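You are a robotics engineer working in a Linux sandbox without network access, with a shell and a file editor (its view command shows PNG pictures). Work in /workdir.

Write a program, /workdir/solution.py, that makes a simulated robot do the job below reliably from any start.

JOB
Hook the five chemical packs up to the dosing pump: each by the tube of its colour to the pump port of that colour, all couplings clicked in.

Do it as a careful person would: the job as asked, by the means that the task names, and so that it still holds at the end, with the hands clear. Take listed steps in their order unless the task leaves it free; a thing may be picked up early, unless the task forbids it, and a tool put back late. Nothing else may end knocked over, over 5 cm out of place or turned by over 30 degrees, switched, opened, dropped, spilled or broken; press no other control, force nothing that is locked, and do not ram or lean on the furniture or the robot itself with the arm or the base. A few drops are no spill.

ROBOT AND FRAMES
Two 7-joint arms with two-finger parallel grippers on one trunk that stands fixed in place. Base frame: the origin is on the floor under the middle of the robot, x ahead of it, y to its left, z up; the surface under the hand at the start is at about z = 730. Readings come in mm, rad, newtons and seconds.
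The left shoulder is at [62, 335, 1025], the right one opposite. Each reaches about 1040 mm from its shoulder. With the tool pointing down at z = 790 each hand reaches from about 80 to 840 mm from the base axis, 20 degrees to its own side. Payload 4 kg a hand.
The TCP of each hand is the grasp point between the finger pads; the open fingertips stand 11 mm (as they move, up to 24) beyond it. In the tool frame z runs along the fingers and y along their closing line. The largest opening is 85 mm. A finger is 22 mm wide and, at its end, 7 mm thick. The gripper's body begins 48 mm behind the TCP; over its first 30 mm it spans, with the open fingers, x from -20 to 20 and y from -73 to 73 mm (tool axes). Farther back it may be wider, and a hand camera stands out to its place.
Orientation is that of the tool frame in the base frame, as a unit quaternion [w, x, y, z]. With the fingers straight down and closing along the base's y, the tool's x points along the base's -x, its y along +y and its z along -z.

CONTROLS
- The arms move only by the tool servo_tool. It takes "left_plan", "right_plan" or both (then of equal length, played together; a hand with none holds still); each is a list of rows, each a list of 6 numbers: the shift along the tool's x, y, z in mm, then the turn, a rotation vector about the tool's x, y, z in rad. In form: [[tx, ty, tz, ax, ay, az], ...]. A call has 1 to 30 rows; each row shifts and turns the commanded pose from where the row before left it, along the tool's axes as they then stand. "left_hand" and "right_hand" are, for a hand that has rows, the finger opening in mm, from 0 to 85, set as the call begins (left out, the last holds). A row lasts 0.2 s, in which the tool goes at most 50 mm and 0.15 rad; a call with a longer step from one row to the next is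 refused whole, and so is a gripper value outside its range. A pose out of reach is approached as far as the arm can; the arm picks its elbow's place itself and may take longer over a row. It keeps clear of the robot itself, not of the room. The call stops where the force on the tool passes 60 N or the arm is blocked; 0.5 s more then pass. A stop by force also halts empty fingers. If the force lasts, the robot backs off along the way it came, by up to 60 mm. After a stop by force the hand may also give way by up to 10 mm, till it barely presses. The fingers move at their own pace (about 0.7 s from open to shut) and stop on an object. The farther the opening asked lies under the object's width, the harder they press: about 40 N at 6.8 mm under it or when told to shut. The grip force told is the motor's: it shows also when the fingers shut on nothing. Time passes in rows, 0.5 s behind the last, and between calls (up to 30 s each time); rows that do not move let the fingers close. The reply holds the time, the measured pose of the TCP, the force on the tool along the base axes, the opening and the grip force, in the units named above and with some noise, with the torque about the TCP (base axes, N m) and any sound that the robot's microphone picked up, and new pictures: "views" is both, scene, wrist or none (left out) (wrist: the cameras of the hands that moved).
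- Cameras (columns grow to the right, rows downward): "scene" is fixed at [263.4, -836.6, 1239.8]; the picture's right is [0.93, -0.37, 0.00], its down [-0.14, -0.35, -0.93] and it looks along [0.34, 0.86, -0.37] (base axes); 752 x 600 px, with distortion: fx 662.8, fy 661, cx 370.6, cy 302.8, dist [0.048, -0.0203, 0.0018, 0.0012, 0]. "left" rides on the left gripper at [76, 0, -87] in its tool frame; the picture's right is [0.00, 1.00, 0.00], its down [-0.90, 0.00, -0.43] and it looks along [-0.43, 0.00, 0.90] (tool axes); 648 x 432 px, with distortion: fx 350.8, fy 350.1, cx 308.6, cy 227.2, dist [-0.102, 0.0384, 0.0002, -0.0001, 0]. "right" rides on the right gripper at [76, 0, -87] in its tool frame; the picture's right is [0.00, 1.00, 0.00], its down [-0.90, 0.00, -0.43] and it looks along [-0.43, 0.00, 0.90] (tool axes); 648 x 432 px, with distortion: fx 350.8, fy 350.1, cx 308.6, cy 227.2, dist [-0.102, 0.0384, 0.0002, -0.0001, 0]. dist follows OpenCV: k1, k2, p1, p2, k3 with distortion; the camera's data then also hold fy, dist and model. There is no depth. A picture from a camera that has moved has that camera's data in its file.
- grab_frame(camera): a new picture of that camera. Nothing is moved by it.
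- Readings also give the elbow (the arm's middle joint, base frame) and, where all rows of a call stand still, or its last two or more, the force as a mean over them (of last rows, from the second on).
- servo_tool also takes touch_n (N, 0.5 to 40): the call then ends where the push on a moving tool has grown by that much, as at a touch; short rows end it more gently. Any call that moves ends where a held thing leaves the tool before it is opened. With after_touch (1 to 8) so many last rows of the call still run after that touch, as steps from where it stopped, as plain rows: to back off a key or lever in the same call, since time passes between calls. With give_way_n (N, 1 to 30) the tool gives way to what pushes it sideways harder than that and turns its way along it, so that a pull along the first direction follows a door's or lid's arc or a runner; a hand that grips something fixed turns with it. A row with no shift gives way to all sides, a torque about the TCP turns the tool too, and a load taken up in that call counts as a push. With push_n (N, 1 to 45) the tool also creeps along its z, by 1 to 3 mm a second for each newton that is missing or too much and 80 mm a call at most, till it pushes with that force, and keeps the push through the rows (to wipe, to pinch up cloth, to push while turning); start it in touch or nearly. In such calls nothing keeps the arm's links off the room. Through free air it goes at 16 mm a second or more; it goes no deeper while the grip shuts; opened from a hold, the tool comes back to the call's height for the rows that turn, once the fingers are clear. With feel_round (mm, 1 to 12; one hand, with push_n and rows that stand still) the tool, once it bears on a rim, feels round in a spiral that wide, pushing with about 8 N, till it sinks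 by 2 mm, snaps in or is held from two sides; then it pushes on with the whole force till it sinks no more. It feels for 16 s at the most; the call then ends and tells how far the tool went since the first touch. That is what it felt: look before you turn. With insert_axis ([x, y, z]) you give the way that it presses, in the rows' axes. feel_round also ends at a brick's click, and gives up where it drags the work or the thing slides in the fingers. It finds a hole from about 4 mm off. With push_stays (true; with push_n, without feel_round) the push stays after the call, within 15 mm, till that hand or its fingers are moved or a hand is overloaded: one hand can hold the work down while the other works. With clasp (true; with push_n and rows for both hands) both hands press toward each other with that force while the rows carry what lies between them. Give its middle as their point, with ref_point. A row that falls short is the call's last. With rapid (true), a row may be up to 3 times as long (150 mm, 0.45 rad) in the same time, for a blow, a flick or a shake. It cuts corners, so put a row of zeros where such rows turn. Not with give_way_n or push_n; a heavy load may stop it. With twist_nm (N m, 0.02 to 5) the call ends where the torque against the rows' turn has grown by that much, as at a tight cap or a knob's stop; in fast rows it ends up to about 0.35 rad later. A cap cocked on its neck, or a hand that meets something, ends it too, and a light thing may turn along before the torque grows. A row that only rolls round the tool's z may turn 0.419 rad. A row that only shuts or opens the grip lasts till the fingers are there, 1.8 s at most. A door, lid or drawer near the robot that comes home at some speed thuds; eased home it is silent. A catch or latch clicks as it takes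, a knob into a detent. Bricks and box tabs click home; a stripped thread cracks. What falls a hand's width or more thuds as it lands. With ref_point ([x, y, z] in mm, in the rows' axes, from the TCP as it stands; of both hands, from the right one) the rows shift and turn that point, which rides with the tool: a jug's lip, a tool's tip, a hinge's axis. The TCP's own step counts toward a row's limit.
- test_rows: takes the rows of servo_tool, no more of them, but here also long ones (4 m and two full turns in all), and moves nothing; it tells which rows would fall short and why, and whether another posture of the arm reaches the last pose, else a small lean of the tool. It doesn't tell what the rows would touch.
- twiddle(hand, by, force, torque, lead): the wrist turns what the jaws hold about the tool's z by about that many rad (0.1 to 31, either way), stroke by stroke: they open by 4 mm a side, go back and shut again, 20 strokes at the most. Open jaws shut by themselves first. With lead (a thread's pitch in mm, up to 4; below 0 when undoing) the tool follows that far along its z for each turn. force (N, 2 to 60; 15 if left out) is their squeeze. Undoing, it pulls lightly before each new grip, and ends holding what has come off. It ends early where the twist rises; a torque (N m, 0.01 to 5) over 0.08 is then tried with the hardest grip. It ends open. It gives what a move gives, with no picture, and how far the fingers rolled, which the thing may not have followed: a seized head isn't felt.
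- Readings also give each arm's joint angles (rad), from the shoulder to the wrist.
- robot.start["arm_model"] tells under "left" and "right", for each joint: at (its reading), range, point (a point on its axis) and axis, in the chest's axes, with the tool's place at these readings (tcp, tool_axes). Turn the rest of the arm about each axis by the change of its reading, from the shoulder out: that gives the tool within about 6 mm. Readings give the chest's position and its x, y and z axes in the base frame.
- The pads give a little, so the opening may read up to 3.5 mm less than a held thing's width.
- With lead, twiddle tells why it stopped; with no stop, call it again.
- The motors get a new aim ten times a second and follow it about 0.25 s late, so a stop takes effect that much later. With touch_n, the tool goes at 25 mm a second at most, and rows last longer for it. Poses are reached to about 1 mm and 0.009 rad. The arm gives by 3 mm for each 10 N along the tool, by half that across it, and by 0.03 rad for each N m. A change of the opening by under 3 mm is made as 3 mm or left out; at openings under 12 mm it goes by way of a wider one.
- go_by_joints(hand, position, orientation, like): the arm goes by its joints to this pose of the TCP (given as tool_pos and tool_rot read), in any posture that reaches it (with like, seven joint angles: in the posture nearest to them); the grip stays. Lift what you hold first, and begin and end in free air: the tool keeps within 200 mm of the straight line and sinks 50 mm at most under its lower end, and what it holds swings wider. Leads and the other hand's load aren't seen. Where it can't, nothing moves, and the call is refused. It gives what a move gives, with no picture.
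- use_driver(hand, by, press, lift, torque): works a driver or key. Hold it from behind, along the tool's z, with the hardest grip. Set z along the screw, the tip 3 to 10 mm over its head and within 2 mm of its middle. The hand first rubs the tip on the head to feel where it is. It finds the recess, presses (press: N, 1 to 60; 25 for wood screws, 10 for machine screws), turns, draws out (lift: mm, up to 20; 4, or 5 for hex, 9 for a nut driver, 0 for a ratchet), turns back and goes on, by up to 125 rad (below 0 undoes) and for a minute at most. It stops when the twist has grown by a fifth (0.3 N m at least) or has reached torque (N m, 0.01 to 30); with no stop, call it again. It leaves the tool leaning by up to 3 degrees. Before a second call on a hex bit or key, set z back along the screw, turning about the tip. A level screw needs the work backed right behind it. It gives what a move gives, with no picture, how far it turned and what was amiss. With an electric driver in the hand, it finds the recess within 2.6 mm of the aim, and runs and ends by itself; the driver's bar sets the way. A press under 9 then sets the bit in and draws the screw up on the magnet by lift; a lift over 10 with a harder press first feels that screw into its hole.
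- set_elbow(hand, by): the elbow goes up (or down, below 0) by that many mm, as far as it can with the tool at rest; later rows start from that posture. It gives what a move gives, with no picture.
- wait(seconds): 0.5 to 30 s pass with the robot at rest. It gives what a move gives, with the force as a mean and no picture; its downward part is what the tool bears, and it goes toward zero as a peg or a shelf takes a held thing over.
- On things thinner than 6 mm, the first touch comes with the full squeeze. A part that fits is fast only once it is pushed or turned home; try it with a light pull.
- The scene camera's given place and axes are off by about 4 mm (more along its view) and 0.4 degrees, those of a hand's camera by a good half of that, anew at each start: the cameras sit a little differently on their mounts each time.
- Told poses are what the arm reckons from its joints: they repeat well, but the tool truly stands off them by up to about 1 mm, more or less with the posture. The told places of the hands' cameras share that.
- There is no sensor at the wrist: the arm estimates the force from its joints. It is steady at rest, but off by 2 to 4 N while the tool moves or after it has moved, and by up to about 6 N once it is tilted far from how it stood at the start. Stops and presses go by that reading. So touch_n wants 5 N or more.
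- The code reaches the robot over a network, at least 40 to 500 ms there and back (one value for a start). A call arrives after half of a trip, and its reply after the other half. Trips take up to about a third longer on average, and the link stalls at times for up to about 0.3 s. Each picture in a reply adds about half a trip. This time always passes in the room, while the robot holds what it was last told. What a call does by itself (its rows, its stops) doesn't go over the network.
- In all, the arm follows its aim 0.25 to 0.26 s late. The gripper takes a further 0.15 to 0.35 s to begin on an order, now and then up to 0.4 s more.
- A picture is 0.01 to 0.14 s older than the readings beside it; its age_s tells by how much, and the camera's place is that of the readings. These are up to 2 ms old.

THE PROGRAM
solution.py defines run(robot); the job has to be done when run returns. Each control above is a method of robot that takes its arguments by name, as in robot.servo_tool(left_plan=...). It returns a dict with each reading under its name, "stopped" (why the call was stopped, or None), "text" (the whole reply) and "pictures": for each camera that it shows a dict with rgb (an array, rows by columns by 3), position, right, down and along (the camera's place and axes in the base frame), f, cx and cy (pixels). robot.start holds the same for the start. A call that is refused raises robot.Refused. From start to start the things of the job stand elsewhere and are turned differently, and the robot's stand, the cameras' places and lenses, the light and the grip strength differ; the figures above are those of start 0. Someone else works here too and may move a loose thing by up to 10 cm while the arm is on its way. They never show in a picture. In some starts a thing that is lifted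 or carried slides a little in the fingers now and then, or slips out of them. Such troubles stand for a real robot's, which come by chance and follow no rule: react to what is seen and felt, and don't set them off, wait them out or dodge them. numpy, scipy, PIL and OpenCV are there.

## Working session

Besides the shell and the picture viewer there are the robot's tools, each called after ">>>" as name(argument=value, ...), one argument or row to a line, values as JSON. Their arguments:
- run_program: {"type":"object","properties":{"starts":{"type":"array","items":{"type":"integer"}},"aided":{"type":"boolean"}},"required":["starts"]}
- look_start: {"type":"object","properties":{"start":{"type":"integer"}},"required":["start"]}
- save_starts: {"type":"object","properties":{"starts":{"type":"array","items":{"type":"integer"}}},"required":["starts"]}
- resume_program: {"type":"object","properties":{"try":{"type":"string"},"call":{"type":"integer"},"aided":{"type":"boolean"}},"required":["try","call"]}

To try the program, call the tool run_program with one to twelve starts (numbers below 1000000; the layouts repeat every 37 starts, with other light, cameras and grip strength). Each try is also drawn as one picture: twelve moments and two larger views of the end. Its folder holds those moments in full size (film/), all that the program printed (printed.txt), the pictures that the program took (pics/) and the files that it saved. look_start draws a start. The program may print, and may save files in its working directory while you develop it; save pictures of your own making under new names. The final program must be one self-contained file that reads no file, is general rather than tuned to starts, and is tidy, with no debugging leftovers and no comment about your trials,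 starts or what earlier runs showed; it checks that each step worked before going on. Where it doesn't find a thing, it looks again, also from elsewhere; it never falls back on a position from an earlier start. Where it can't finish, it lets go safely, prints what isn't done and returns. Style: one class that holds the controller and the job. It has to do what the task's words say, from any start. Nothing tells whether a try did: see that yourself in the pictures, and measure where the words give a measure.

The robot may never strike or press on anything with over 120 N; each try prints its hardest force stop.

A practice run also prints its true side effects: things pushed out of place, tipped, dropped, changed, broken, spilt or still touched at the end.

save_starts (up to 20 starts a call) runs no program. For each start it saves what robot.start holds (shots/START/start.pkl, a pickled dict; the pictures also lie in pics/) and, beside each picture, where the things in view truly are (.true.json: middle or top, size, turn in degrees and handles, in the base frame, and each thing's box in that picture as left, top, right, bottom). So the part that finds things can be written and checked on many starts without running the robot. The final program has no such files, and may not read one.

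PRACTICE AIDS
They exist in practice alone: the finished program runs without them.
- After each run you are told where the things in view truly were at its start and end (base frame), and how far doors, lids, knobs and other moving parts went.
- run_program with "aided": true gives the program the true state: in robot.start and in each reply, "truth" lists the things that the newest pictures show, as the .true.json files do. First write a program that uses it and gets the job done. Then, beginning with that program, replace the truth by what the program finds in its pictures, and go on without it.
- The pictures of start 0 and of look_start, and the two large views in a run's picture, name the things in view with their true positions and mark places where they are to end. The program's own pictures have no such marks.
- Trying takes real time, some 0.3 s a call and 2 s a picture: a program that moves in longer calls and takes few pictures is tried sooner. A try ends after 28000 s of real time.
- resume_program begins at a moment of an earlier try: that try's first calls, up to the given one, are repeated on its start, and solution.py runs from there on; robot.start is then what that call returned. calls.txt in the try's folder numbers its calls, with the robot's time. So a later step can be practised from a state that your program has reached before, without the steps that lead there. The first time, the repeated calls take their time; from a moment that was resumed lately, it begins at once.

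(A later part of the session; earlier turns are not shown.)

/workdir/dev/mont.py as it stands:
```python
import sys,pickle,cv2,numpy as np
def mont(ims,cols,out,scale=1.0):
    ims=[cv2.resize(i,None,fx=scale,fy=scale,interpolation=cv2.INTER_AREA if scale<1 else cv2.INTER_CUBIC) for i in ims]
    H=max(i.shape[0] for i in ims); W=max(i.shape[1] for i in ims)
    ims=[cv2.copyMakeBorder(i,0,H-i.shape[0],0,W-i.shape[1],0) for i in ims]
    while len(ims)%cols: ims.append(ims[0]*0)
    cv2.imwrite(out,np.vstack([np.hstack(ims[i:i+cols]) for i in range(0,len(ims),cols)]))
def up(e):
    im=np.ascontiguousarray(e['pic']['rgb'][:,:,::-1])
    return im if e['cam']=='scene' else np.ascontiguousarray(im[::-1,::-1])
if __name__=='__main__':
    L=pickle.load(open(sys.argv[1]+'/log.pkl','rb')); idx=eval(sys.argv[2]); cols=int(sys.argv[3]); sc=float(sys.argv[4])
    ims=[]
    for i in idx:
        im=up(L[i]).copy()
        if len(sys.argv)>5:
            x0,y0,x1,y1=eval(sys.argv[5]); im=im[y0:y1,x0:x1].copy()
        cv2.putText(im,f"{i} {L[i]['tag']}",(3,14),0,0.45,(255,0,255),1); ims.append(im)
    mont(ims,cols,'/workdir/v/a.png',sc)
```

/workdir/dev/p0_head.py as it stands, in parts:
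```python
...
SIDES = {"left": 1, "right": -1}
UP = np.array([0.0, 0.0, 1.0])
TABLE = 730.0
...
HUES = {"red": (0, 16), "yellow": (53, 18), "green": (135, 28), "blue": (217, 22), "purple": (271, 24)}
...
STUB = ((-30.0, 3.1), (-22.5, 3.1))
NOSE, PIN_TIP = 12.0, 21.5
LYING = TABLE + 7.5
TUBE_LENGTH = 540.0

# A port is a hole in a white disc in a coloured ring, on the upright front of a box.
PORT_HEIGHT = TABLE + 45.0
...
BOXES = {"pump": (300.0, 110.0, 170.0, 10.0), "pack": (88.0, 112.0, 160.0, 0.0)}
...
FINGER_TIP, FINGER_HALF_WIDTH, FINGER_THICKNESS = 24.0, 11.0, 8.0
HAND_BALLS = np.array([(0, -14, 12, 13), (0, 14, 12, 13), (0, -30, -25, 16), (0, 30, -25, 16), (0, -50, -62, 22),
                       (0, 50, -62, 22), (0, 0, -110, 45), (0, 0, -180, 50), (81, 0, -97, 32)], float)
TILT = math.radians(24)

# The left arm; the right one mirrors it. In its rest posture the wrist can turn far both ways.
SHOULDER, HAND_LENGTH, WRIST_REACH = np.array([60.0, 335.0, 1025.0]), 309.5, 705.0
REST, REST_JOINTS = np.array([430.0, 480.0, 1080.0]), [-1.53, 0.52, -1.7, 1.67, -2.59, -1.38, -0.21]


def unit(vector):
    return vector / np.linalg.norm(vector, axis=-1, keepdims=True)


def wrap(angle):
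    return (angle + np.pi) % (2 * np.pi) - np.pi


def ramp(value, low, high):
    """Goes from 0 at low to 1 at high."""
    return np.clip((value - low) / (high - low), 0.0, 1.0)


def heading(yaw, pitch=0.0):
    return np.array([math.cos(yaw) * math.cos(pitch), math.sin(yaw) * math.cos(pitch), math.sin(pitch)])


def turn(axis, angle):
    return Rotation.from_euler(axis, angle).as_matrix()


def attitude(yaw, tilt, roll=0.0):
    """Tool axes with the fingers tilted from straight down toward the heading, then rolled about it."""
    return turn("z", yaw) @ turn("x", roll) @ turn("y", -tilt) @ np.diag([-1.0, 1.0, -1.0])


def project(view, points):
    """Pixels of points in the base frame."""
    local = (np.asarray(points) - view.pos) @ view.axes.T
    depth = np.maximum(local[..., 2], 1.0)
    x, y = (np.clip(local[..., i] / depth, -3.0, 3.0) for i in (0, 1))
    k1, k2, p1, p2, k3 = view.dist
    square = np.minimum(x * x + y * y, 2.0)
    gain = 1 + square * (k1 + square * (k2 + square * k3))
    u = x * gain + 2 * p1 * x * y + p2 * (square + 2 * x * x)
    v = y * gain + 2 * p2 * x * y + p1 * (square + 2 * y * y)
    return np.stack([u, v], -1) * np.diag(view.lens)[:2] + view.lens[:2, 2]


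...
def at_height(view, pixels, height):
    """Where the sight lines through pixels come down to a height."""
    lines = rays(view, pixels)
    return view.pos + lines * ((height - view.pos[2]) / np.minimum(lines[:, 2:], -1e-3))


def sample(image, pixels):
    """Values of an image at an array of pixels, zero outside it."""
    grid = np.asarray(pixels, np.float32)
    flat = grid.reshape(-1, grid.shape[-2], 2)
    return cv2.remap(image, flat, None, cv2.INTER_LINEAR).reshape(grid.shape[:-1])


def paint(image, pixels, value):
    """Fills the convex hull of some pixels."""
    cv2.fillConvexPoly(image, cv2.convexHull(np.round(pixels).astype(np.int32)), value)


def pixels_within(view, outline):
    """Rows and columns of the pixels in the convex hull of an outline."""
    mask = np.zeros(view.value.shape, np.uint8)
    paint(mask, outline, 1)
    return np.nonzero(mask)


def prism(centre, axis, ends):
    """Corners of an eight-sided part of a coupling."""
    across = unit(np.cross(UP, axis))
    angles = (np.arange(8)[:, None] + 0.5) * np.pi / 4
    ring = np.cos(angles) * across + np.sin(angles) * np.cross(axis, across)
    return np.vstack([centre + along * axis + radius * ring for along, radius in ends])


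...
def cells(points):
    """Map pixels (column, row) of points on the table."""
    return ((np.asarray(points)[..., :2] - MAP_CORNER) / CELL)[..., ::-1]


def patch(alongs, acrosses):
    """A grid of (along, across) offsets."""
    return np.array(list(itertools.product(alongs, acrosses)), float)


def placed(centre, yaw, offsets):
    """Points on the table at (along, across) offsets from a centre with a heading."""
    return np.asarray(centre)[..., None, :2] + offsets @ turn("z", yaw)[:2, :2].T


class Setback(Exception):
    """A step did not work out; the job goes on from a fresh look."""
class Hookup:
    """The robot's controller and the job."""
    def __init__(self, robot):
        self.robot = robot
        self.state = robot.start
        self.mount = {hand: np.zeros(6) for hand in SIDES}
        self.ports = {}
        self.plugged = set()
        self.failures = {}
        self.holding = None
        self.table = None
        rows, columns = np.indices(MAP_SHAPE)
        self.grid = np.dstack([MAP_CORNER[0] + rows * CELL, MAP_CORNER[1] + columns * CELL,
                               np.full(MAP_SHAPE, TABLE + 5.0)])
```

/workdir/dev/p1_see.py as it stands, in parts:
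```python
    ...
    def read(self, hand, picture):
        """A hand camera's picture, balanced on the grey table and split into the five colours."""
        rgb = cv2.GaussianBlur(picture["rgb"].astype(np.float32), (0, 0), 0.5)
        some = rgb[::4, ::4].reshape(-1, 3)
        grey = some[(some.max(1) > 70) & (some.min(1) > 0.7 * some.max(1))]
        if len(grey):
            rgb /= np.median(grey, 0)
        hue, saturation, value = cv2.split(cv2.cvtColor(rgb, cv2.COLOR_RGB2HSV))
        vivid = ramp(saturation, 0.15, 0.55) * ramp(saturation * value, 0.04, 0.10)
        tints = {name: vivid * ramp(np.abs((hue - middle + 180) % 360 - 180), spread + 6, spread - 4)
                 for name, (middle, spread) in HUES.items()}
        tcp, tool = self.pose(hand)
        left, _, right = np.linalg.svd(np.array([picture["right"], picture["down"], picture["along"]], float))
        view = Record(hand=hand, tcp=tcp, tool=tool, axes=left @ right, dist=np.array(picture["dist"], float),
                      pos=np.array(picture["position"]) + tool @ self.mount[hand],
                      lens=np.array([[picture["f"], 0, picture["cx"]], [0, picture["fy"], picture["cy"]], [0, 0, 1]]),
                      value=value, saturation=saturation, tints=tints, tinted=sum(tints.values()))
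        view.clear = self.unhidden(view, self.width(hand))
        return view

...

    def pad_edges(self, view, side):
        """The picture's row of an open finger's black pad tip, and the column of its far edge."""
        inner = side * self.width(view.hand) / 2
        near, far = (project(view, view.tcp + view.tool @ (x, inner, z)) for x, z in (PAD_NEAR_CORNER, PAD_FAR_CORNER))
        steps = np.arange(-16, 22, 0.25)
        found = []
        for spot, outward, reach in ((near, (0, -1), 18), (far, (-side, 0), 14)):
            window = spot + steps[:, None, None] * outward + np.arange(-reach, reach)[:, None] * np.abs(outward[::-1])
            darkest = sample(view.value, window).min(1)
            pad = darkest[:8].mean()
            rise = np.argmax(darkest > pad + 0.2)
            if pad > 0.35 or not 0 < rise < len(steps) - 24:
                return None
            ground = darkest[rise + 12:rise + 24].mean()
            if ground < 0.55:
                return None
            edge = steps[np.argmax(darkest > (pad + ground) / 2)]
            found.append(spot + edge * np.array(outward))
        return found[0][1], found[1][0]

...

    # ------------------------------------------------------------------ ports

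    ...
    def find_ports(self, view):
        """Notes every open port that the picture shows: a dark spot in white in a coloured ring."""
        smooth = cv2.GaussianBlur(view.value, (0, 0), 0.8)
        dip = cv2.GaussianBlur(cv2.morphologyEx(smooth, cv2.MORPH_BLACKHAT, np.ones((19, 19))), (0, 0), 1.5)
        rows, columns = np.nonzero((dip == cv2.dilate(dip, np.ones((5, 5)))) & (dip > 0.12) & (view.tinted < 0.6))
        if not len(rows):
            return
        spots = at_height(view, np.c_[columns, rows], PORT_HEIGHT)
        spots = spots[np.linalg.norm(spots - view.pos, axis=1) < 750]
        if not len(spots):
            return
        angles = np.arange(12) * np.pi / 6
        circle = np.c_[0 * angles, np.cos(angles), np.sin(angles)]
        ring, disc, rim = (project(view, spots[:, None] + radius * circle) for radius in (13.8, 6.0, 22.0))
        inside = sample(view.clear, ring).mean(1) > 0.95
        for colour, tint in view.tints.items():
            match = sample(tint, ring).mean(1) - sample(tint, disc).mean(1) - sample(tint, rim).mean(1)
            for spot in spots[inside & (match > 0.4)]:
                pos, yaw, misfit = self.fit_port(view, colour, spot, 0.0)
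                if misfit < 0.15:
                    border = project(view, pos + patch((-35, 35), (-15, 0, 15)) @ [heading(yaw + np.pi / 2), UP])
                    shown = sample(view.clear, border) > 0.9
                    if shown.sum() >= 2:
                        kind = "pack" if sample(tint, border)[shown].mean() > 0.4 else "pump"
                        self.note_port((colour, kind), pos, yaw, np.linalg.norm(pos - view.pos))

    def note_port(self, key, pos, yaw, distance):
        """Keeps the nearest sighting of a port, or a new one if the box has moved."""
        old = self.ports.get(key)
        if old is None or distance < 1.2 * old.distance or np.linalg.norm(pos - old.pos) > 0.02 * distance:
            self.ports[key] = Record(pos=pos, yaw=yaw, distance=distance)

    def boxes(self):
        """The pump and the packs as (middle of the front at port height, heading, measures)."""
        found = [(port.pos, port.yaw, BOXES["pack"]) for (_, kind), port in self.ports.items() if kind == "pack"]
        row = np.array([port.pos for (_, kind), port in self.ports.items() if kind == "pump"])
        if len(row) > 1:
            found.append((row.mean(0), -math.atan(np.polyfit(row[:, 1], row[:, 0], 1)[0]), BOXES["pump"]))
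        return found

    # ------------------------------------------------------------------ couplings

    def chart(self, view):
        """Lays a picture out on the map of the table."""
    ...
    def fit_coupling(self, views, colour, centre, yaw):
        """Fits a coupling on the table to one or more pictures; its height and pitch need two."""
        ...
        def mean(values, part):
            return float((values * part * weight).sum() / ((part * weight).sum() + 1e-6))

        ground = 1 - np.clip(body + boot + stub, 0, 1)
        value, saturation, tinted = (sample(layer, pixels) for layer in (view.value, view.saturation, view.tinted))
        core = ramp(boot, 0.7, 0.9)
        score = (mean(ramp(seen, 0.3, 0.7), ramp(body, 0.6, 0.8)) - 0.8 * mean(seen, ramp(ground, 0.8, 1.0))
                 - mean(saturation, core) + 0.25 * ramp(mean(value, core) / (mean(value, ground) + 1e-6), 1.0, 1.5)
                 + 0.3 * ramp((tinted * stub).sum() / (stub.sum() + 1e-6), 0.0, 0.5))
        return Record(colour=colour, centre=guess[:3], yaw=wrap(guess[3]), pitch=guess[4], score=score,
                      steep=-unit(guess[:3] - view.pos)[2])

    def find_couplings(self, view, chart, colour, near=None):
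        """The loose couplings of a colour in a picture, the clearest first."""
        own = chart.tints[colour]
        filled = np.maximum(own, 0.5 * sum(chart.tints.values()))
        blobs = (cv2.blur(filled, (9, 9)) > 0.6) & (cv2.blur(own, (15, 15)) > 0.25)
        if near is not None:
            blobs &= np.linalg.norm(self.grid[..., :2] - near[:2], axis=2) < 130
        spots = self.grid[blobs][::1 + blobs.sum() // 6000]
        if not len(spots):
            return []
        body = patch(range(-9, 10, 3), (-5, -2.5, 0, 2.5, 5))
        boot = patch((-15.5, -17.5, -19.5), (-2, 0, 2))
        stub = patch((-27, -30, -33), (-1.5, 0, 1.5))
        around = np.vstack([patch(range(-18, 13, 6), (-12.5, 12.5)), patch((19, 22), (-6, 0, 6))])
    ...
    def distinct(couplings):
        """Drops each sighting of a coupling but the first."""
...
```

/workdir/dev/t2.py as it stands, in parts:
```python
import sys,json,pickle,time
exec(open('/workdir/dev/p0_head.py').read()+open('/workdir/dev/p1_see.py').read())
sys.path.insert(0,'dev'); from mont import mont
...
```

```bash
cd /workdir && cat > dev/p2_move.py <<'E'

    # ------------------------------------------------------------------ moving

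    def servo(self, hand, rows, opening=None, **options):
        """Plays rows until they end or something stops them. Tells why it stopped, if it did."""
        if opening is not None:
            options[hand + "_hand"] = opening
        for first in range(0, len(rows), 30):
            self.state = self.robot.servo_tool(**{hand + "_plan": rows[first:first + 30]}, **options)
            self.heard += str(self.state.get("heard", ""))
            if self.state["stopped"]:
                break
        return self.state["stopped"]

    def rows(self, hand, way, step):
        """Rows that take the tool straight from pose to pose."""
        pos, axes = self.pose(hand)
        rows = []
        for goal, goal_axes in way:
            spin = Rotation.from_matrix(axes.T @ goal_axes).as_rotvec()
            count = math.ceil(max(np.linalg.norm(goal - pos) / step, np.linalg.norm(spin) / 0.12, 1))
            for _ in range(count):
                rows.append([*((goal - pos) @ axes / count).tolist(), *(spin / count).tolist()])
                axes = axes @ Rotation.from_rotvec(spin / count).as_matrix()
            pos = goal
        return rows

    def move(self, hand, way, step=45.0, opening=None):
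        """Moves through free air."""
        stop = self.servo(hand, self.rows(hand, way, step), opening)
        if stop or np.linalg.norm(self.pose(hand)[0] - way[-1][0]) > 15:
            raise Setback(stop or "the arm fell short")

    def feel(self, hand, goal, force, step=2.0):
        """Moves slowly to a pose. Tells whether it met that force on the way."""
        return bool(self.servo(hand, self.rows(hand, [goal], step), touch_n=force))

    def set_fingers(self, hand, opening):
        self.servo(hand, [[0.0] * 6] * 4, opening)
        return self.width(hand)

    def rest(self, hand):
        """Brings an empty hand to its place beside the work."""
        place, axes = REST * (1, SIDES[hand], 1), attitude(0.0, REST_TILT)
        if np.linalg.norm(self.pose(hand)[0] - place) > 15:
            self.move(hand, [(place, axes)])
        joints = np.array(self.state[hand + "_joint angles"])
        if np.abs(joints - REST_JOINTS).max() > 0.7:
            x, y, z, w = Rotation.from_matrix(axes).as_quat().tolist()
            self.state = self.robot.go_by_joints(hand=hand, position=place.tolist(), orientation=[w, x, y, z],
                                                 like=REST_JOINTS)

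    def withdraw(self, hand):
        """Takes an empty hand back along its fingers and up, clear of the boxes."""
        pos, axes = self.pose(hand)
        if pos[2] < OVERHEAD - 10:
            pos, axes = backed((pos, axes), max(0.0, 110.0 - max(0.0, pos[2] - PORT_HEIGHT)))
            self.move(hand, [(pos, axes), (np.array([min(pos[0], self.row()[0] - 90), pos[1], OVERHEAD]), axes)], 30.0)

    @staticmethod
    def reaches(hand, *poses):
        shoulder = SHOULDER * (1, SIDES[hand], 1)
        return all(WRIST_REACH[0] < np.linalg.norm(pos - HAND_LENGTH * axes[:, 2] - shoulder) < WRIST_REACH[1]
                   for pos, axes in poses)

    def clearance(self, *poses):
        """How far the hand keeps from the boxes and the plugged couplings."""
        balls = np.vstack([pos + HAND_BALLS[:, :3] @ axes.T for pos, axes in poses])
        gaps = [np.full(len(balls), 100.0)]
        for front, yaw, (width, depth, height, knobs) in self.boxes():
            local = (balls - front) @ turn("z", yaw)
            top = TABLE + height - PORT_HEIGHT
            for low, high in (((0, -width / 2, -top), (depth, width / 2, top)), ((-knobs, -width / 2, 40), (0, width / 2, 90))):
                gaps.append(np.linalg.norm(local - np.clip(local, low, high), axis=1))
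        for key, out in itertools.product(self.plugged, (12.0, 30.0)):
            port = self.ports[key]
            gaps.append(np.linalg.norm(balls - port.pos + out * heading(port.yaw), axis=1) - 9.0)
        return (np.min(gaps, 0) - np.tile(HAND_BALLS[:, 3], len(poses))).min()
E
cat > dev/p3_job.py <<'E'

    # ------------------------------------------------------------------ looking around

    def row(self):
        """The x of the boxes' fronts and the y of the pump; until they are seen, straight ahead."""
        pump = [port.pos for (_, kind), port in self.ports.items() if kind == "pump"]
        if not pump:
            return 650.0, 0.0
        return np.median([port.pos[0] for port in self.ports.values()]), np.mean(pump, 0)[1]

    def view_row(self, hand, aside, yaw, tilt, distance):
        """A picture of the ports on the hand's side of the pump."""
        face, middle = self.row()
        axes = attitude(math.radians(yaw) * SIDES[hand], math.radians(tilt))
        self.move(hand, [backed((np.array([face, middle + SIDES[hand] * aside, PORT_HEIGHT]), axes), distance)], opening=85)
        return self.look(hand)

    def calibrate(self, hand):
        """Finds how a camera sits on its mount by seeing the same ports from several sides."""
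        views, sightings = [], []
        for stand in ROW_VIEWS:
            views.append(self.view_row(hand, *stand))
            sightings += [(views[-1], key, pos) for key, pos in self.find_ports(views[-1]).items()]
        places = {key: pos[:2] for _, key, pos in sightings}

        def misses(guess):
            place = dict(zip(places, guess[6:].reshape(-1, 2)))
            errors = [project(mounted(view, guess[:6]), (*place[key], PORT_HEIGHT)) - project(view, pos)
                      for view, key, pos in sightings]
            return np.concatenate([*errors, 0.5 * guess[:6] / MOUNT_PLAY])

        self.mount[hand] = least_squares(misses, np.concatenate([np.zeros(6), *places.values()]),
                                         x_scale="jac", loss="soft_l1").x[:6]
        for key in places:
            del self.ports[key]
        for view in views:
            self.find_ports(mounted(view, self.mount[hand]))

    def open_ports(self, colour):
        """The ports of a colour that still want a coupling, from right to left."""
        keys = [key for key in self.ports if key[0] == colour and key not in self.plugged]
        return sorted(keys, key=lambda key: self.ports[key].pos[1])

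    def survey(self, shift):
        """Maps the table from above with both cameras. Gives the loose couplings."""
        face, middle = self.row()
        views = []
        for hand in sorted(SIDES, key=lambda hand: SIDES[hand] * self.pose(hand)[0][1]):
            place = np.array([min(face - 170, 540) + shift[0], middle + SIDES[hand] * (240 + shift[1]), 1050])
            self.move(hand, [(place, attitude(0.0, math.radians(-10)))], opening=85)
            views.append(self.look(hand))
            self.find_ports(views[-1])
        charts = [self.chart(view) for view in views]
        self.bare = np.maximum(*(chart.bare for chart in charts))
        first = charts[0].steep * charts[0].seen > charts[1].steep * charts[1].seen
        self.tints = {colour: np.where(first, *(chart.tints[colour] for chart in charts)) for colour in HUES}
        loose = []
        for colour in HUES:
            wanted = len(self.open_ports(colour))
            if wanted:
                found = [each for view, chart in zip(views, charts) for each in self.find_couplings(view, chart, colour)]
                found = self.distinct(sorted(found, key=lambda coupling: -coupling.score - coupling.steep))
                loose += sorted(found, key=lambda coupling: -coupling.score)[:wanted]
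        return loose

    def look_closer(self, hand, coupling):
        """Finds a coupling again from just above it, following it if it has been moved."""
        for _ in range(3):
            face = self.row()[0]
            poses = [(np.array([min(coupling.centre[0], face - 30) - back, coupling.centre[1] + SIDES[hand] * aside, OVERHEAD]),
                      attitude(0.0, REST_TILT)) for back, aside in ((20, 0), (30, 30), (40, 60), (50, 100))]
            self.move(hand, [next((pose for pose in poses if self.reaches(hand, pose)), poses[-1])], opening=85)
            view = self.look(hand)
            self.find_ports(view)
            found = self.find_couplings(view, self.chart(view), coupling.colour, coupling.centre)
            if not found:
                break
            before, coupling = coupling, min(found, key=lambda other: np.linalg.norm(other.centre - coupling.centre))
            if np.linalg.norm(coupling.centre - before.centre) < 25:
                return coupling
        raise Setback("the coupling is not where it was")

    # ------------------------------------------------------------------ choosing

    @staticmethod
    def follow_tube(coupling):
        """Places and headings along the tube behind a coupling, 10 mm apart."""
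        view, yaw = coupling.view, coupling.yaw
        point = np.r_[(coupling.centre - 25.0 * heading(yaw))[:2], TABLE + 4.5]
        trail = []
        for _ in range(10):
            yaws = yaw + np.linspace(-0.45, 0.45, 19)
            ahead = point - np.arange(4, 18, 2)[:, None] * np.array([heading(each) for each in yaws])[:, None]
            pixels = project(view, ahead)
            match = (sample(view.tints[coupling.colour], pixels) + sample(view.tinted, pixels)).mean(1) / 2
            best = (match - 0.3 * (yaws - yaw) ** 2).argmax()
            if match[best] < 0.35:
                break
            yaw = yaws[best]
            point = point - 10.0 * heading(yaw)
            trail.append((point, yaw))
        return [(point, (yaw + next_yaw) / 2) for (point, yaw), (_, next_yaw) in zip(trail, trail[1:])]

    @staticmethod
    def finger_pose(point, yaw, tilt):
        """The tool's pose with the fingertips round a point and just clear of what it lies on."""
        axes = attitude(yaw, tilt)
        tip = np.r_[point[:2], max(TABLE, point[2] - (LYING - TABLE)) + 1.2 + FINGER_HALF_WIDTH * math.sin(tilt)]
        return tip - FINGER_TIP * axes[:, 2], axes

    def holds(self, hand, coupling):
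        """The ways to take a coupling, each with a cost. Only a tilted hold on its body can plug it in."""
        view, axis = coupling.view, heading(coupling.yaw, coupling.pitch)
        others = view.tinted.copy()
        paint(others, project(view, prism(coupling.centre, axis, ((-24.0, 6.0), (-13.5, 10.0), (13.5, 10.0)))), 0)
        kinds = [(coupling.centre + along * axis, coupling.yaw, BODY_WIDTH, tilt, cost + extra)
                 for along, extra in ((-2.0, 0.0), (-6.0, 0.5)) for tilt, cost in ((TILT, 0.0), (0.0, 3.0))]
        kinds += [(point, yaw, TUBE_WIDTH, 0.0, 3.0 + 0.15 * index)
                  for index, (point, yaw) in enumerate(self.follow_tube(coupling)) if index]
        found = []
        for point, yaw, width, tilt, cost in kinds:
            for tool_yaw in (wrap(yaw),) if tilt else (wrap(yaw), wrap(yaw + np.pi)):
                pose = self.finger_pose(point, tool_yaw, tilt)
                way = [backed(pose, distance) for distance in (0.0, 30.0, 60.0, 110.0)]
                if abs(tool_yaw) > WRIST_TURN or not self.reaches(hand, *way) or self.clearance(*way) < 3.0:
                    continue
                for gap, extra in ((6.5, 0.0), (4.5, 0.2), (2.8, 0.6)):
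                    across = np.linspace(width / 2 + 3.0, width / 2 + gap + FINGER_THICKNESS + 0.5, 8)
                    spots = placed(point, yaw, patch(np.linspace(-12.0, 12.0, 9), np.r_[-across, across]))
                    crowding = sample(others, project(view, np.c_[spots, np.full(len(spots), TABLE + 6.0)])).mean()
                    found.append(Record(hand=hand, coupling=coupling, point=point, yaw=tool_yaw, tilt=tilt, width=width,
                                        opening=width + 2 * gap, cost=cost + extra + 40.0 * crowding + 0.2 * abs(tool_yaw)))
        return found

    def serves(self, hand, key):
        """Whether a hand reaches a port."""
        port = self.ports[key]
        axes = attitude(port.yaw, TILT)
        return self.reaches(hand, *((port.pos + shift - FINGER_TIP * axes[:, 2], axes) for shift in ((10, 0, 0), (-90, 0, 50))))

    def best_hold(self, hand, coupling, key):
        """The cheapest hold, counting against each how often its kind has failed here."""
        holds = self.holds(hand, coupling)
        for hold in holds:
            hold.direct = hold.tilt > 0 and self.serves(hand, key)
            hold.cost += 0.0 if self.serves(hand, key) else 2.0
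            hold.cost += sum(2.5 for colour, point in self.failures
                             if colour == coupling.colour and np.linalg.norm(point - hold.point) < 12)
        return min(holds, key=lambda hold: hold.cost, default=None)

    def buried(self, colour):
        """How many other tubes lie across a tube, going by the gaps in it."""
        own = (self.tints[colour] > 0.4).astype(np.uint8)
        bridged = cv2.morphologyEx(own, cv2.MORPH_CLOSE, cv2.getStructuringElement(cv2.MORPH_ELLIPSE, (9, 9)))
        grown = cv2.dilate(own, np.ones((7, 7), np.uint8))
        covered = (grown > own) & (sum(self.tints.values()) - self.tints[colour] > 0.4)
        count, labels = cv2.connectedComponents(covered.astype(np.uint8))
        _, pieces = cv2.connectedComponents(own)
        crossings = 0
        for label in range(1, count):
            around = cv2.dilate((labels == label).astype(np.uint8), np.ones((7, 7), np.uint8)) * own
            crossings += cv2.connectedComponents(around)[0] > 2
        return crossings

    def choose(self, loose):
        """The next coupling, as its hold and its port: free, on top, and without twisting its tube."""
        choices = []
        for coupling in loose:
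            keys = self.open_ports(coupling.colour)
            mate = next((other for other in loose if other.colour == coupling.colour and other is not coupling), None)
            cost = 0.0
            if len(keys) == 2 and mate:
                leftmost = coupling.centre[1] > mate.centre[1]
                key = keys[int(leftmost)]
                cost = 2.0 + (4.0 if (self.ports[key].pos[1] > mate.centre[1]) != leftmost else 0.0)
            else:
                key = min(keys, key=lambda key: abs(self.ports[key].pos[1] - coupling.centre[1]))
                cost = 5.0 * (len(keys) - 1)
            cost += 2.0 * sum(colour == coupling.colour for colour, _ in self.failures[-3:])
            for hand in SIDES:
                hold = self.best_hold(hand, coupling, key)
                if hold:
                    choices.append((cost + hold.cost - 0.001 * SIDES[hand] * self.ports[key].pos[1], hold, key))
        if not choices:
            raise Setback("no loose coupling is in sight and in reach")
        return min(choices, key=lambda choice: choice[0])[1:]

    def free_spot(self, hold, key):
        """The pose in which to lay a held coupling on bare table, where a hand that serves its port can take it."""
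        coupling, port = hold.coupling, self.ports[key]
        free = cv2.blur(np.maximum(self.bare, 0.7 * self.tints[coupling.colour]), (45, 55))
        face, middle = self.row()
        spots = np.array([(face - back, middle + aside, LYING) for back in range(80, 250, 10) for aside in range(-360, 430, 10)])
        travel = np.linalg.norm(spots - coupling.centre, axis=1)
        costs = (-30.0 * sample(free, cells(spots - (8, 0, 0))) + 0.006 * travel + 3.0 * (travel < 45)
                 + 0.004 * np.linalg.norm(spots - port.pos, axis=1))
        anchors = [self.ports[other].pos for other in self.plugged if other[0] == coupling.colour]
        yaw = np.clip(hold.yaw - coupling.yaw, -WRIST_TURN, WRIST_TURN)
        swing = turn("z", yaw - hold.yaw)
        for spot in spots[costs.argsort()]:
            pose = self.finger_pose(np.r_[(spot + swing @ (hold.point - coupling.centre))[:2], TABLE], yaw, hold.tilt)
            again = self.finger_pose(spot, 0.0, TILT)
            takers = [hand for hand in SIDES if self.serves(hand, key) and self.reaches(
                hand, *(backed((again[0] + (0, aside, 0), again[1]), distance) for aside in (-40, 40) for distance in (0, 110)))]
            if (takers and self.reaches(hold.hand, pose, backed(pose, 110.0)) and self.clearance(pose, again) > 15.0
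                    and all(np.linalg.norm(spot - anchor) < TUBE_SPAN for anchor in anchors)):
                return pose
        raise Setback("there is no free place on the table")

    # ------------------------------------------------------------------ handling

    def take(self, hold):
        """Closes the fingers on a coupling or its tube, and notes how the coupling lies in the hand."""
        hand, coupling = hold.hand, hold.coupling
        pose = self.finger_pose(hold.point, hold.yaw, hold.tilt)
        self.move(hand, [backed(pose, 110.0), backed(pose, 40.0)], 30.0, hold.opening)
        if hold.tilt:
            along = (hold.point - coupling.centre) @ heading(coupling.yaw)
            closer = self.fit_coupling([coupling.view, self.look(hand)], coupling.colour, coupling.centre, coupling.yaw)
            if not closer or closer.score < 0.7 or np.linalg.norm(closer.centre - coupling.centre) > 12:
                raise Setback("the coupling is not where it was")
            coupling = hold.coupling = closer
            hold.point, hold.yaw = coupling.centre + along * heading(coupling.yaw, coupling.pitch), coupling.yaw
            pose = self.finger_pose(hold.point, hold.yaw, np.clip(TILT + coupling.pitch, *TILT_RANGE))
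        self.move(hand, [backed(pose, 24.0)], 15.0)
        if self.feel(hand, pose, 6.0, 3.0):
            pos, axes = self.pose(hand)
            if pos[2] - pose[0][2] > 7.0:
                raise Setback("something is under the fingers")
            self.move(hand, [(pos + 1.0 * UP, axes)])
        self.holding = hold
        self.set_fingers(hand, 0.0)
        self.check_grip()
        pos, axes = self.pose(hand)
        hold.centre = (coupling.centre - pos) @ axes * (1, 0, 1)
        hold.lean = math.asin(axes[2, 0] * -1) - coupling.pitch

    def check_grip(self):
        hold = self.holding
        if not -3.5 < self.width(hold.hand) - hold.width < 1.5:
            raise Setback("the fingers do not hold what they should")

    def carry(self, goal):
        """Lifts what the hand holds and brings it over the other tubes to a pose."""
        hold = self.holding
        pos, axes = self.pose(hold.hand)
        way = []
        if hold.width == TUBE_WIDTH and pos[2] < PORT_HEIGHT:
            pos = pos + 15.0 * UP + 40.0 * unit((hold.point - hold.coupling.centre) * (1, 1, 0))
            way.append((pos, axes))
        pos = backed((pos, axes), max(0.0, CARRY_HEIGHT - pos[2]) / -axes[2, 2])[0]
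        lane = min(self.row()[0], self.ports[hold.key].pos[0]) - 100.0
        way += [(pos, axes), (np.array([min(pos[0], lane), *pos[1:]]), axes),
                (np.array([min(goal[0][0], lane), goal[0][1], pos[2]]), goal[1]), goal]
        self.move(hold.hand, way, 22.0)
        self.check_grip()

    def lay_down(self, pose):
        hand = self.holding.hand
        self.carry(backed(pose, 35.0))
        self.feel(hand, pose, 6.0, 4.0)
        self.let_go()

    def let_go(self):
        hold, self.holding = self.holding, None
        self.set_fingers(hold.hand, max(hold.width, self.width(hold.hand)) + 11.0)
        self.withdraw(hold.hand)

    def facing(self, port, gap, aside=0.0, above=0.0):
        """The tool's pose that points the held coupling at a port, with its body a gap away from it."""
        axes = attitude(port.yaw, self.holding.lean)
        centre = port.pos + turn("z", port.yaw) @ (-NOSE - gap, aside, above)
        return centre - axes @ self.holding.centre, axes

    def line_up(self, key):
        """Carries the held coupling to a port and sights the port, first from beside it and then between the fingers."""
        hand = self.holding.hand
        side = math.copysign(1.0, self.pose(hand)[0][1] - self.ports[key].pos[1])
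        for gap, aside, above in PORT_VIEWS:
            pose = self.facing(self.ports[key], gap, side * aside, above)
            if self.reaches(hand, pose):
                self.carry(pose)
                if key in self.find_ports(self.look(hand)):
                    break
        else:
            raise Setback("the port is not to be seen")
        port = self.ports[key]
        self.move(hand, [self.facing(port, 50.0, 0.0, 40.0), self.facing(port, 38.0)], 15.0)
        self.check_grip()
        self.find_hole(self.look(hand), port)

    def push_home(self, key, aside, above):
        """Pushes the held coupling at its port. Tells whether it is fast there."""
        hand, port = self.holding.hand, self.ports[key]
        for _ in range(2):
            self.move(hand, [self.facing(port, 16.0, aside, above)], 10.0)
        self.heard = ""
        self.feel(hand, self.facing(port, -40.0, aside, above), PUSH)
        pos, axes = self.pose(hand)
        gap = (port.pos - pos - axes @ self.holding.centre) @ heading(port.yaw) - NOSE
        if "snap" in self.heard:
            self.note_port(key, port.pos - gap * heading(port.yaw), port.yaw, 0.0)
            return True
        return self.feel(hand, (pos - 22.0 * heading(port.yaw), axes), 7.0) and self.width(hand) > 10

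    def plug(self, key):
        self.line_up(key)
        for aside, above in RETRY_SHIFTS:
            self.check_grip()
            if self.push_home(key, aside, above):
                self.plugged.add(key)
                self.let_go()
                return
        raise Setback("the coupling does not go in")

    # ------------------------------------------------------------------ the job

    def advance(self, hold, key):
        """Plugs one coupling in, or lays it down in a better place."""
        hand = hold.hand
        self.rest(next(other for other in SIDES if other != hand))
        try:
            coupling = self.look_closer(hand, hold.coupling)
            closer = self.best_hold(hand, coupling, key)
            if not closer:
                raise Setback("the coupling is out of reach")
            hold, hold.key = closer, key
            hold.spot = self.free_spot(hold, key)
            self.take(hold)
            if hold.direct:
                self.plug(key)
            else:
                self.lay_down(hold.spot)
        except Setback:
            self.failures.append((hold.coupling.colour, hold.point))
            self.recover(hand)
            raise

    def recover(self, hand):
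        """Lays down whatever the hand still holds and takes it clear."""
        hold = self.holding
        if hold and self.pose(hand)[0][2] > PORT_HEIGHT and self.width(hand) > 2.0:
            try:
                self.lay_down(self.free_spot(hold, hold.key))
            except Setback:
                self.feel(hand, (self.pose(hand)[0] * (1, 1, 0) + (TABLE + 30.0) * UP, self.pose(hand)[1]), 6.0, 5.0)
        if self.holding:
            self.let_go()
        self.withdraw(hand)

    def missing(self):
        return [key for key in itertools.product(HUES, BOXES) if key not in self.plugged]

    def work(self):
        for hand in SIDES:
            self.find_ports(self.read(hand, self.state["pictures"][hand]))
        for hand in SIDES:
            self.rest(hand)
        for hand in SIDES:
            self.calibrate(hand)
            self.rest(hand)
        setbacks = 0
        for _ in range(MOST_STEPS):
            if not self.missing():
                break
            try:
                self.advance(*self.choose(self.survey(SURVEY_SHIFTS[setbacks % len(SURVEY_SHIFTS)])))
                setbacks = 0
            except Setback as setback:
                print("Trying again:", setback)
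                setbacks += 1
                if setbacks > 8:
                    break
        for hand in sorted(SIDES, key=lambda hand: SIDES[hand] * self.pose(hand)[0][1]):
            self.rest(hand)
        for colour, kind in self.missing():
            print(f"Not done: the {colour} tube is not plugged into the {kind}.")


def run(robot):
    Hookup(robot).work()
E
python3 - <<'E'
h=open('/workdir/dev/p0_head.py').read()
h=h.replace("NOSE, PIN_TIP = 12.0, 21.5\n","NOSE, BODY_WIDTH, TUBE_WIDTH = 12.0, 15.0, 6.0\n")
h=h.replace("TUBE_LENGTH = 540.0\n","TUBE_SPAN = 400.0\nPUSH = 24.0\n")
h=h.replace("TILT = math.radians(24)\n","TILT, TILT_RANGE = math.radians(24), np.radians([12, 32])\nMOUNT_PLAY = np.array([2.5, 2.5, 2.5, 0.004, 0.004, 0.004])\n")
h=h.replace("SHOULDER, HAND_LENGTH, WRIST_REACH = np.array([60.0, 335.0, 1025.0]), 309.5, 705.0\n","SHOULDER, HAND_LENGTH = np.array([60.0, 335.0, 1025.0]), 309.5\nWRIST_REACH, WRIST_TURN = (265.0, 700.0), math.radians(105)\n")
h=h.replace("REST, REST_JOINTS = np.array([430.0, 480.0, 1080.0]), ","REST, REST_TILT = np.array([430.0, 480.0, 1080.0]), math.radians(10)\nREST_JOINTS = ")
h=h.replace('''

def unit(vector):''','''CARRY_HEIGHT, OVERHEAD = TABLE + 112.0, TABLE + 165.0

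# Views of the row of ports: mm beside the pump, yaw and tilt in degrees, distance.
ROW_VIEWS = ((200, 0, 28, 290), (160, -35, 22, 230), (260, 35, 22, 230), (200, 0, 5, 250), (150, 0, 32, 150))
# Views of one port with a coupling in the hand: how far before, beside and above it.
PORT_VIEWS = ((50, 60, 50), (110, 0, 150), (70, -70, 60), (130, 110, 110))
# Shifts of the view of the table when something was not found, and of the push when it missed.
SURVEY_SHIFTS = ((0, 0), (-60, 80), (20, -60), (-110, 0))
RETRY_SHIFTS = ((0, 0), (0, 3), (0, -3), (3, 0), (-3, 0))
MOST_STEPS = 45


def unit(vector):''',1)
h=h.replace('''def project(view''','''def backed(pose, distance):
    """A tool pose drawn back along the fingers."""
    return pose[0] - distance * pose[1][:, 2], pose[1]


def mounted(view, mount):
    """A view with its camera shifted and turned on the hand by a correction in the tool frame."""
    swing = view.tool @ Rotation.from_rotvec(mount[3:]).as_matrix() @ view.tool.T
    return Record(**{**vars(view), "pos": view.pos + view.tool @ mount[:3], "axes": view.axes @ swing.T})


def project(view''',1)
h=h.replace("self.failures = {}","self.failures = []").replace("        self.table = None\n","        self.heard = \"\"\n        self.bare, self.tints = None, None\n")
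open('/workdir/dev/p0_head.py','w').write(h)

s=open('/workdir/dev/p1_see.py').read()
a=s.index("    def pad_edges"); b=s.index("    # ------------------------------------------------------------------ ports")
s=s[:a]+s[b:]
s=s.replace('pos=np.array(picture["position"]) + tool @ self.mount[hand],','pos=np.array(picture["position"], float),')
s=s.replace('''        view.clear = self.unhidden''','''        view = mounted(view, self.mount[hand])
        view.clear = self.unhidden''')
s=s.replace('''"""Notes every open port that the picture shows: a dark spot in white in a coloured ring."""
''','''"""Notes and gives every open port that the picture shows: a dark spot in white in a coloured ring."""
        found = {}
''')
s=s.replace("        if not len(rows):\n            return\n","        if not len(rows):\n            return found\n").replace("        if not len(spots):\n            return\n","        if not len(spots):\n            return found\n")
s=s.replace('''                        self.note_port((colour, kind), pos, yaw, np.linalg.norm(pos - view.pos))
''','''                        self.note_port((colour, kind), pos, yaw, np.linalg.norm(pos - view.pos))
                        found[colour, kind] = pos
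        self.plugged -= set(found)
        return found

    def find_hole(self, view, port):
        """Corrects a port's place by its dark hole, seen from close by."""
        pos = port.pos
        for _ in range(3):
            rows, columns = pixels_within(view, project(view, prism(pos, heading(port.yaw), ((0.0, 6.5),))))
            value = view.value[rows, columns]
            if len(value) < 30 or value.min() > 0.4 * value.max():
                return False
            dark = ramp(value, 0.6 * np.percentile(value, 75), 0.3 * np.percentile(value, 75))
            pos = at_height(view, np.c_[columns, rows].T @ dark / dark.sum(), PORT_HEIGHT)[0]
        across = heading(port.yaw + np.pi / 2)
        port.pos = port.pos + across * ((pos - port.pos) @ across)
        return True
''')
s=s.replace('''        old = self.ports.get(key)
        if old is None or distance < 1.2 * old.distance or np.linalg.norm(pos - old.pos) > 0.02 * distance:
            self.ports[key] = Record(pos=pos, yaw=yaw, distance=distance)
''','''        old = self.ports.get(key)
        moved = old is not None and np.linalg.norm(pos - old.pos) > 4.0 + 0.02 * distance
        if moved and key[1] == "pump":
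            for (_, kind), port in list(self.ports.items()):
                if kind == "pump" and port is not old:
                    port.pos, port.distance = port.pos + pos - old.pos, np.inf
        if old is None or moved or distance < max(1.2 * old.distance, 300.0):
            self.ports[key] = Record(pos=pos, yaw=yaw, distance=distance)
''')
s=s.replace("pitch=guess[4], score=score,\n","pitch=guess[4], score=score, view=view,\n")
s=s.replace('''        if near is not None:''','''        blobs &= cv2.blur(chart.bare, (51, 51)) > 0.25
        if near is not None:''')
open('/workdir/dev/p1_see.py','w').write(s)
E
cat > dev/p9_debug.py <<'E'


import pickle, time, traceback
np.set_printoptions(precision=1, suppress=True, linewidth=200)
class Dbg(Hookup):
    def __init__(s, r):
        super().__init__(r); s.log=[]; s.tag=''; s.n=0; s.t0=time.time()
        for name in ('servo_tool','grab_frame','go_by_joints','set_elbow','wait'):
            pass
    def say(s,*a): print(f"[{s.state['time_s']:.0f}s p{len(s.log)}]",*a)
    def look(s, hand):
        import inspect
        o=s.robot.grab_frame(camera=hand); p=o['pictures'][hand]
        s.log.append(dict(cam=hand,tag=inspect.stack()[1].function,pic={**{k:v for k,v in p.items() if k!='rgb'},'jpg':cv2.imencode('.png',p['rgb'])[1]},
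            st={k:v for k,v in s.state.items() if k not in('pictures','truth','text')},truth=o.get('truth'),mount=dict(s.mount),
            ports={k:Record(**vars(v)) for k,v in s.ports.items()},plugged=set(s.plugged),
            hold={k:(v if k!='coupling' else {a:b for a,b in vars(v).items() if a!='view'}) for k,v in vars(s.holding).items()} if s.holding else None))
        return s.read(hand,p)
    def servo(s,hand,rows,opening=None,**k):
        r=super().servo(hand,rows,opening,**k)
        F=np.array(s.state[hand+'_contact_force'])
        if (r and 'as much as was asked' not in r) or s.state.get('heard') or (np.linalg.norm(F)>7 and not k): s.say('   servo',hand,r,s.state.get('heard'),'F',F,'w',s.width(hand),s.pose(hand)[0])
        return r
    def feel(s,hand,goal,force,step=2.0):
        r=super().feel(hand,goal,force,step)
        if r: s.say('   touch',force,'short',s.pose(hand)[0]-goal[0],'F',s.state[hand+'_contact_force'])
        return r
    def calibrate(s,hand):
        super().calibrate(hand); s.say('mount',hand,s.mount[hand][:3],np.degrees(s.mount[hand][3:])*10,len(s.ports))
    def survey(s,shift):
        L=super().survey(shift); s.say('loose',' '.join(f"{c.colour[0]}({c.centre[0]:.0f},{c.centre[1]:.0f},{math.degrees(c.yaw):.0f})" for c in L),'missing',len(s.missing())); return L
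    def advance(s,hold,key):
        s.say('ADV',hold.hand,key,hold.coupling.centre,f'cost {hold.cost:.1f} direct {hold.direct} real {time.time()-s.t0:.0f}s'); super().advance(hold,key)
    def take(s,h):
        s.say(f'  take w{h.width} t{math.degrees(h.tilt):.0f} yaw{math.degrees(h.yaw):.0f} o{h.opening} cost {h.cost:.1f}',h.point)
        super().take(h); c=h.coupling
        s.say(f'  held w{s.width(h.hand)} lean {math.degrees(h.lean):.1f} pitch {math.degrees(c.pitch):.1f} score {c.score:.2f}',c.centre,h.centre)
    def find_hole(s,view,port):
        p=port.pos; r=super().find_hole(view,port); s.say('  hole',r,port.pos-p,port.pos,f'{math.degrees(port.yaw):.1f}'); return r
    def rest(s,hand):
        t=s.state['time_s']; super().rest(hand)
        if s.state['time_s']-t>7: s.say('  re-posed',hand)
def run(robot):
    j=Dbg(robot)
    try: j.work()
    except Exception: traceback.print_exc(file=__import__('sys').stdout)
    finally:
        j.say('END',len(j.plugged),f'real {time.time()-j.t0:.0f}s'); pickle.dump(j.log,open('log.pkl','wb'))
E
cat > dev/mk.sh <<'E'
#!/bin/bash
cd /workdir
cat dev/p0_head.py > /tmp/sol.py; echo >> /tmp/sol.py; cat dev/p1_see.py dev/p2_move.py dev/p3_job.py >> /tmp/sol.py
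if [ "$1" = final ]; then cp /tmp/sol.py solution.py; else cat /tmp/sol.py dev/p9_debug.py > solution.py; fi
python3 -m py_compile solution.py && wc -l solution.py
E
chmod +x dev/mk.sh; dev/mk.sh
sed -i "s/im=np.ascontiguousarray(e\['pic'\]\['rgb'\]\[:,:,::-1\])/im=np.ascontiguousarray((e['pic']['rgb'] if 'rgb' in e['pic'] else cv2.imdecode(e['pic']['jpg'],1))[:,:,::-1])/" dev/mont.py
python3 - <<'E'
import sys; sys.path.insert(0,'/workdir')
from solution import *
print(attitude(0,.4), math.asin(-attitude(0,.4)[2,0]))
E
```

```text
957 solution.py
[[-0.9  0.   0.4]
 [ 0.   1.   0. ]
 [-0.4  0.  -0.9]] 0.39999999999999997
```

>>> run_program(
  starts=[3],
  aided=true,
)

```text
start 3: the program ran to its end; ended at 1707 s after 820 calls; force stops 1, the hardest at 60 N; side effects: none; picture: runs/011_start3/film.png
truly, at the start (base frame, mm): red tube middle [455.0, 53.0, 733.0]; red coupling middle [607.0, 39.0, 737.0], turned 63.0 degrees; red coupling middle [578.0, -18.0, 737.0], turned 63.0 degrees; yellow tube middle [455.0, -276.0, 733.0]; yellow coupling middle [602.0, -295.0, 737.0], turned 70.0 degrees; yellow coupling middle [581.0, -355.0, 737.0], turned 70.0 degrees; green tube middle [479.0, 328.0, 733.0]; green coupling middle [625.0, 302.0, 737.0], turned 67.0 degrees; green coupling middle [601.0, 243.0, 737.0], turned 67.0 degrees; blue tube middle [414.0, 165.0, 733.0]; blue coupling middle [558.0, 132.0, 737.0], turned 65.0 degrees; blue coupling middle [531.0, 74.0, 737.0], turned 65.0 degrees; purple tube middle [455.0, -110.0, 733.0]; purple coupling middle [603.0, -119.0, 737.0], turned 74.0 degrees; purple coupling middle [586.0, -181.0, 737.0], turned 74.0 degrees; delimer pack middle [742.0, 170.0, 810.0], turned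 -90.0 degrees
truly, at the end (base frame, mm): red tube middle [578.0, 73.0, 761.0]; red coupling middle [593.0, 248.0, 775.0], turned 157.0 degrees; red coupling middle [675.0, 66.0, 775.0], turned 91.0 degrees; yellow tube middle [545.0, 103.0, 749.0]; yellow coupling middle [670.0, 251.0, 774.0], turned 105.0 degrees; yellow coupling middle [673.0, -33.0, 774.0], turned 87.0 degrees; green tube middle [553.0, 20.0, 750.0]; green coupling middle [673.0, 167.0, 774.0], turned 94.0 degrees; green coupling middle [672.0, -133.0, 774.0], turned 87.0 degrees; blue tube middle [548.0, -123.0, 755.0]; blue coupling middle [674.0, -268.0, 774.0], turned -93.0 degrees; blue coupling middle [674.0, 16.0, 775.0], turned -90.0 degrees; purple tube middle [548.0, -225.0, 751.0]; purple coupling middle [674.0, -83.0, 775.0], turned 88.0 degrees; purple coupling middle [675.0, -364.0, 775.0], turned 88.0 degrees; rinse jet middle [395.0, 530.0, 746.0], turned 90.0 degrees
.1]
[1390s p173]   held w15.5 lean 30.7 pitch -18.4 score 1.32 [579.7  61.4 742.2] [-2.7 -0.  21.7]
[1396s p175]   hole False [0. 0. 0.] [637.8  40.2 775. ] -11.8
Trying again: the coupling does not go in
[1475s p177] loose b(584,-27,4) p(636,-59,44) missing 2
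[1475s p177] ADV right ('purple', 'pump') [635.8 -58.6 737.6] cost 4.1 direct False real 3250s
[1483s p178]   take w6.0 t0 yaw55 o19.0 cost 4.3 [ 574.6 -129.4  734.5]
[1494s p178]   held w4.8 lean -0.4 pitch 0.5 score 1.44 [636.3 -58.  738. ] [-94.2  -0.   17.1]
[1510s p180] loose b(568,-40,17) p(595,-181,19) missing 2
[1510s p180] ADV right ('purple', 'pump') [ 595.2 -180.9  737.5] cost 0.1 direct True real 3312s
[1516s p181]   take w15.0 t24 yaw19 o28.0 cost 0.1 [ 593.8 -180.6  737.6]
[1526s p182]   held w14.8 lean 23.6 pitch -0.5 score 1.43 [ 594.8 -179.8  738.6] [-3.4  0.  22.8]
[1532s p184]   hole True [0.1 0.5 0. ] [651.2 -75.5 775. ] -13.6
[1579s p184]    touch 24.0 short [-12.5   2.2   0.8] F [-1.8, 1.1, -0.9]
Trying again: the coupling does not go in
[1610s p186] loose b(570,-44,16) missing 2
[1610s p186] ADV left ('blue', 'pump') [570.4 -43.8 737.5] cost 0.6 direct True real 3605s
[1615s p187]   take w15.0 t24 yaw24 o28.0 cost 0.1 [573.  -43.  737.6]
[1627s p188]   held w14.8 lean 23.8 pitch -7.9 score 1.39 [573.  -42.3 739.6] [-2.9  0.  22.5]
[1646s p193]   hole True [0. 0. 0.] [688.   16.3 775. ] -0.7
[1653s p193]    servo left stopped in row 17 (left hand): the force on the tool changed by as much as was asked; the commanded pose now lies on the row's line, as far along as the tool got snap F [-4.3  2.   1.8] w 14.8 [666.9  16.8 794.9]
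[1653s p193]    touch 24.0 short [-37.3   0.7   0.5] F [-4.3, 2.0, 1.8]
[1662s p195] loose p(595,-135,25) missing 1
[1662s p195] ADV right ('purple', 'pump') [ 594.7 -134.8  737.5] cost 0.1 direct True real 3725s
[1668s p196]   take w15.0 t24 yaw26 o28.0 cost 0.1 [ 593.4 -134.8  737.6]
[1678s p197]   held w15.2 lean 24.0 pitch -1.8 score 1.42 [ 594.3 -133.9  738.6] [-2.6 -0.  23.1]
[1684s p199]   hole True [0.  0.2 0. ] [686.7 -83.8 775. ] -2.8
[1691s p199]    touch 24.0 short [-43.4   2.2  -0.9] F [-0.8, 1.4, -4.1]
[1700s p199]    servo right stopped in row 17 (right hand): the force on the tool changed by as much as was asked; the commanded pose now lies on the row's line, as far along as the tool got snap F [-1.4  2.4 -4.6] w 14.8 [663.8 -82.8 795.2]
[1700s p199]    touch 24.0 short [-39.1   1.8  -2.8] F [-1.4, 2.4, -4.6]
[1707s p199] END 10 real 3834s
```

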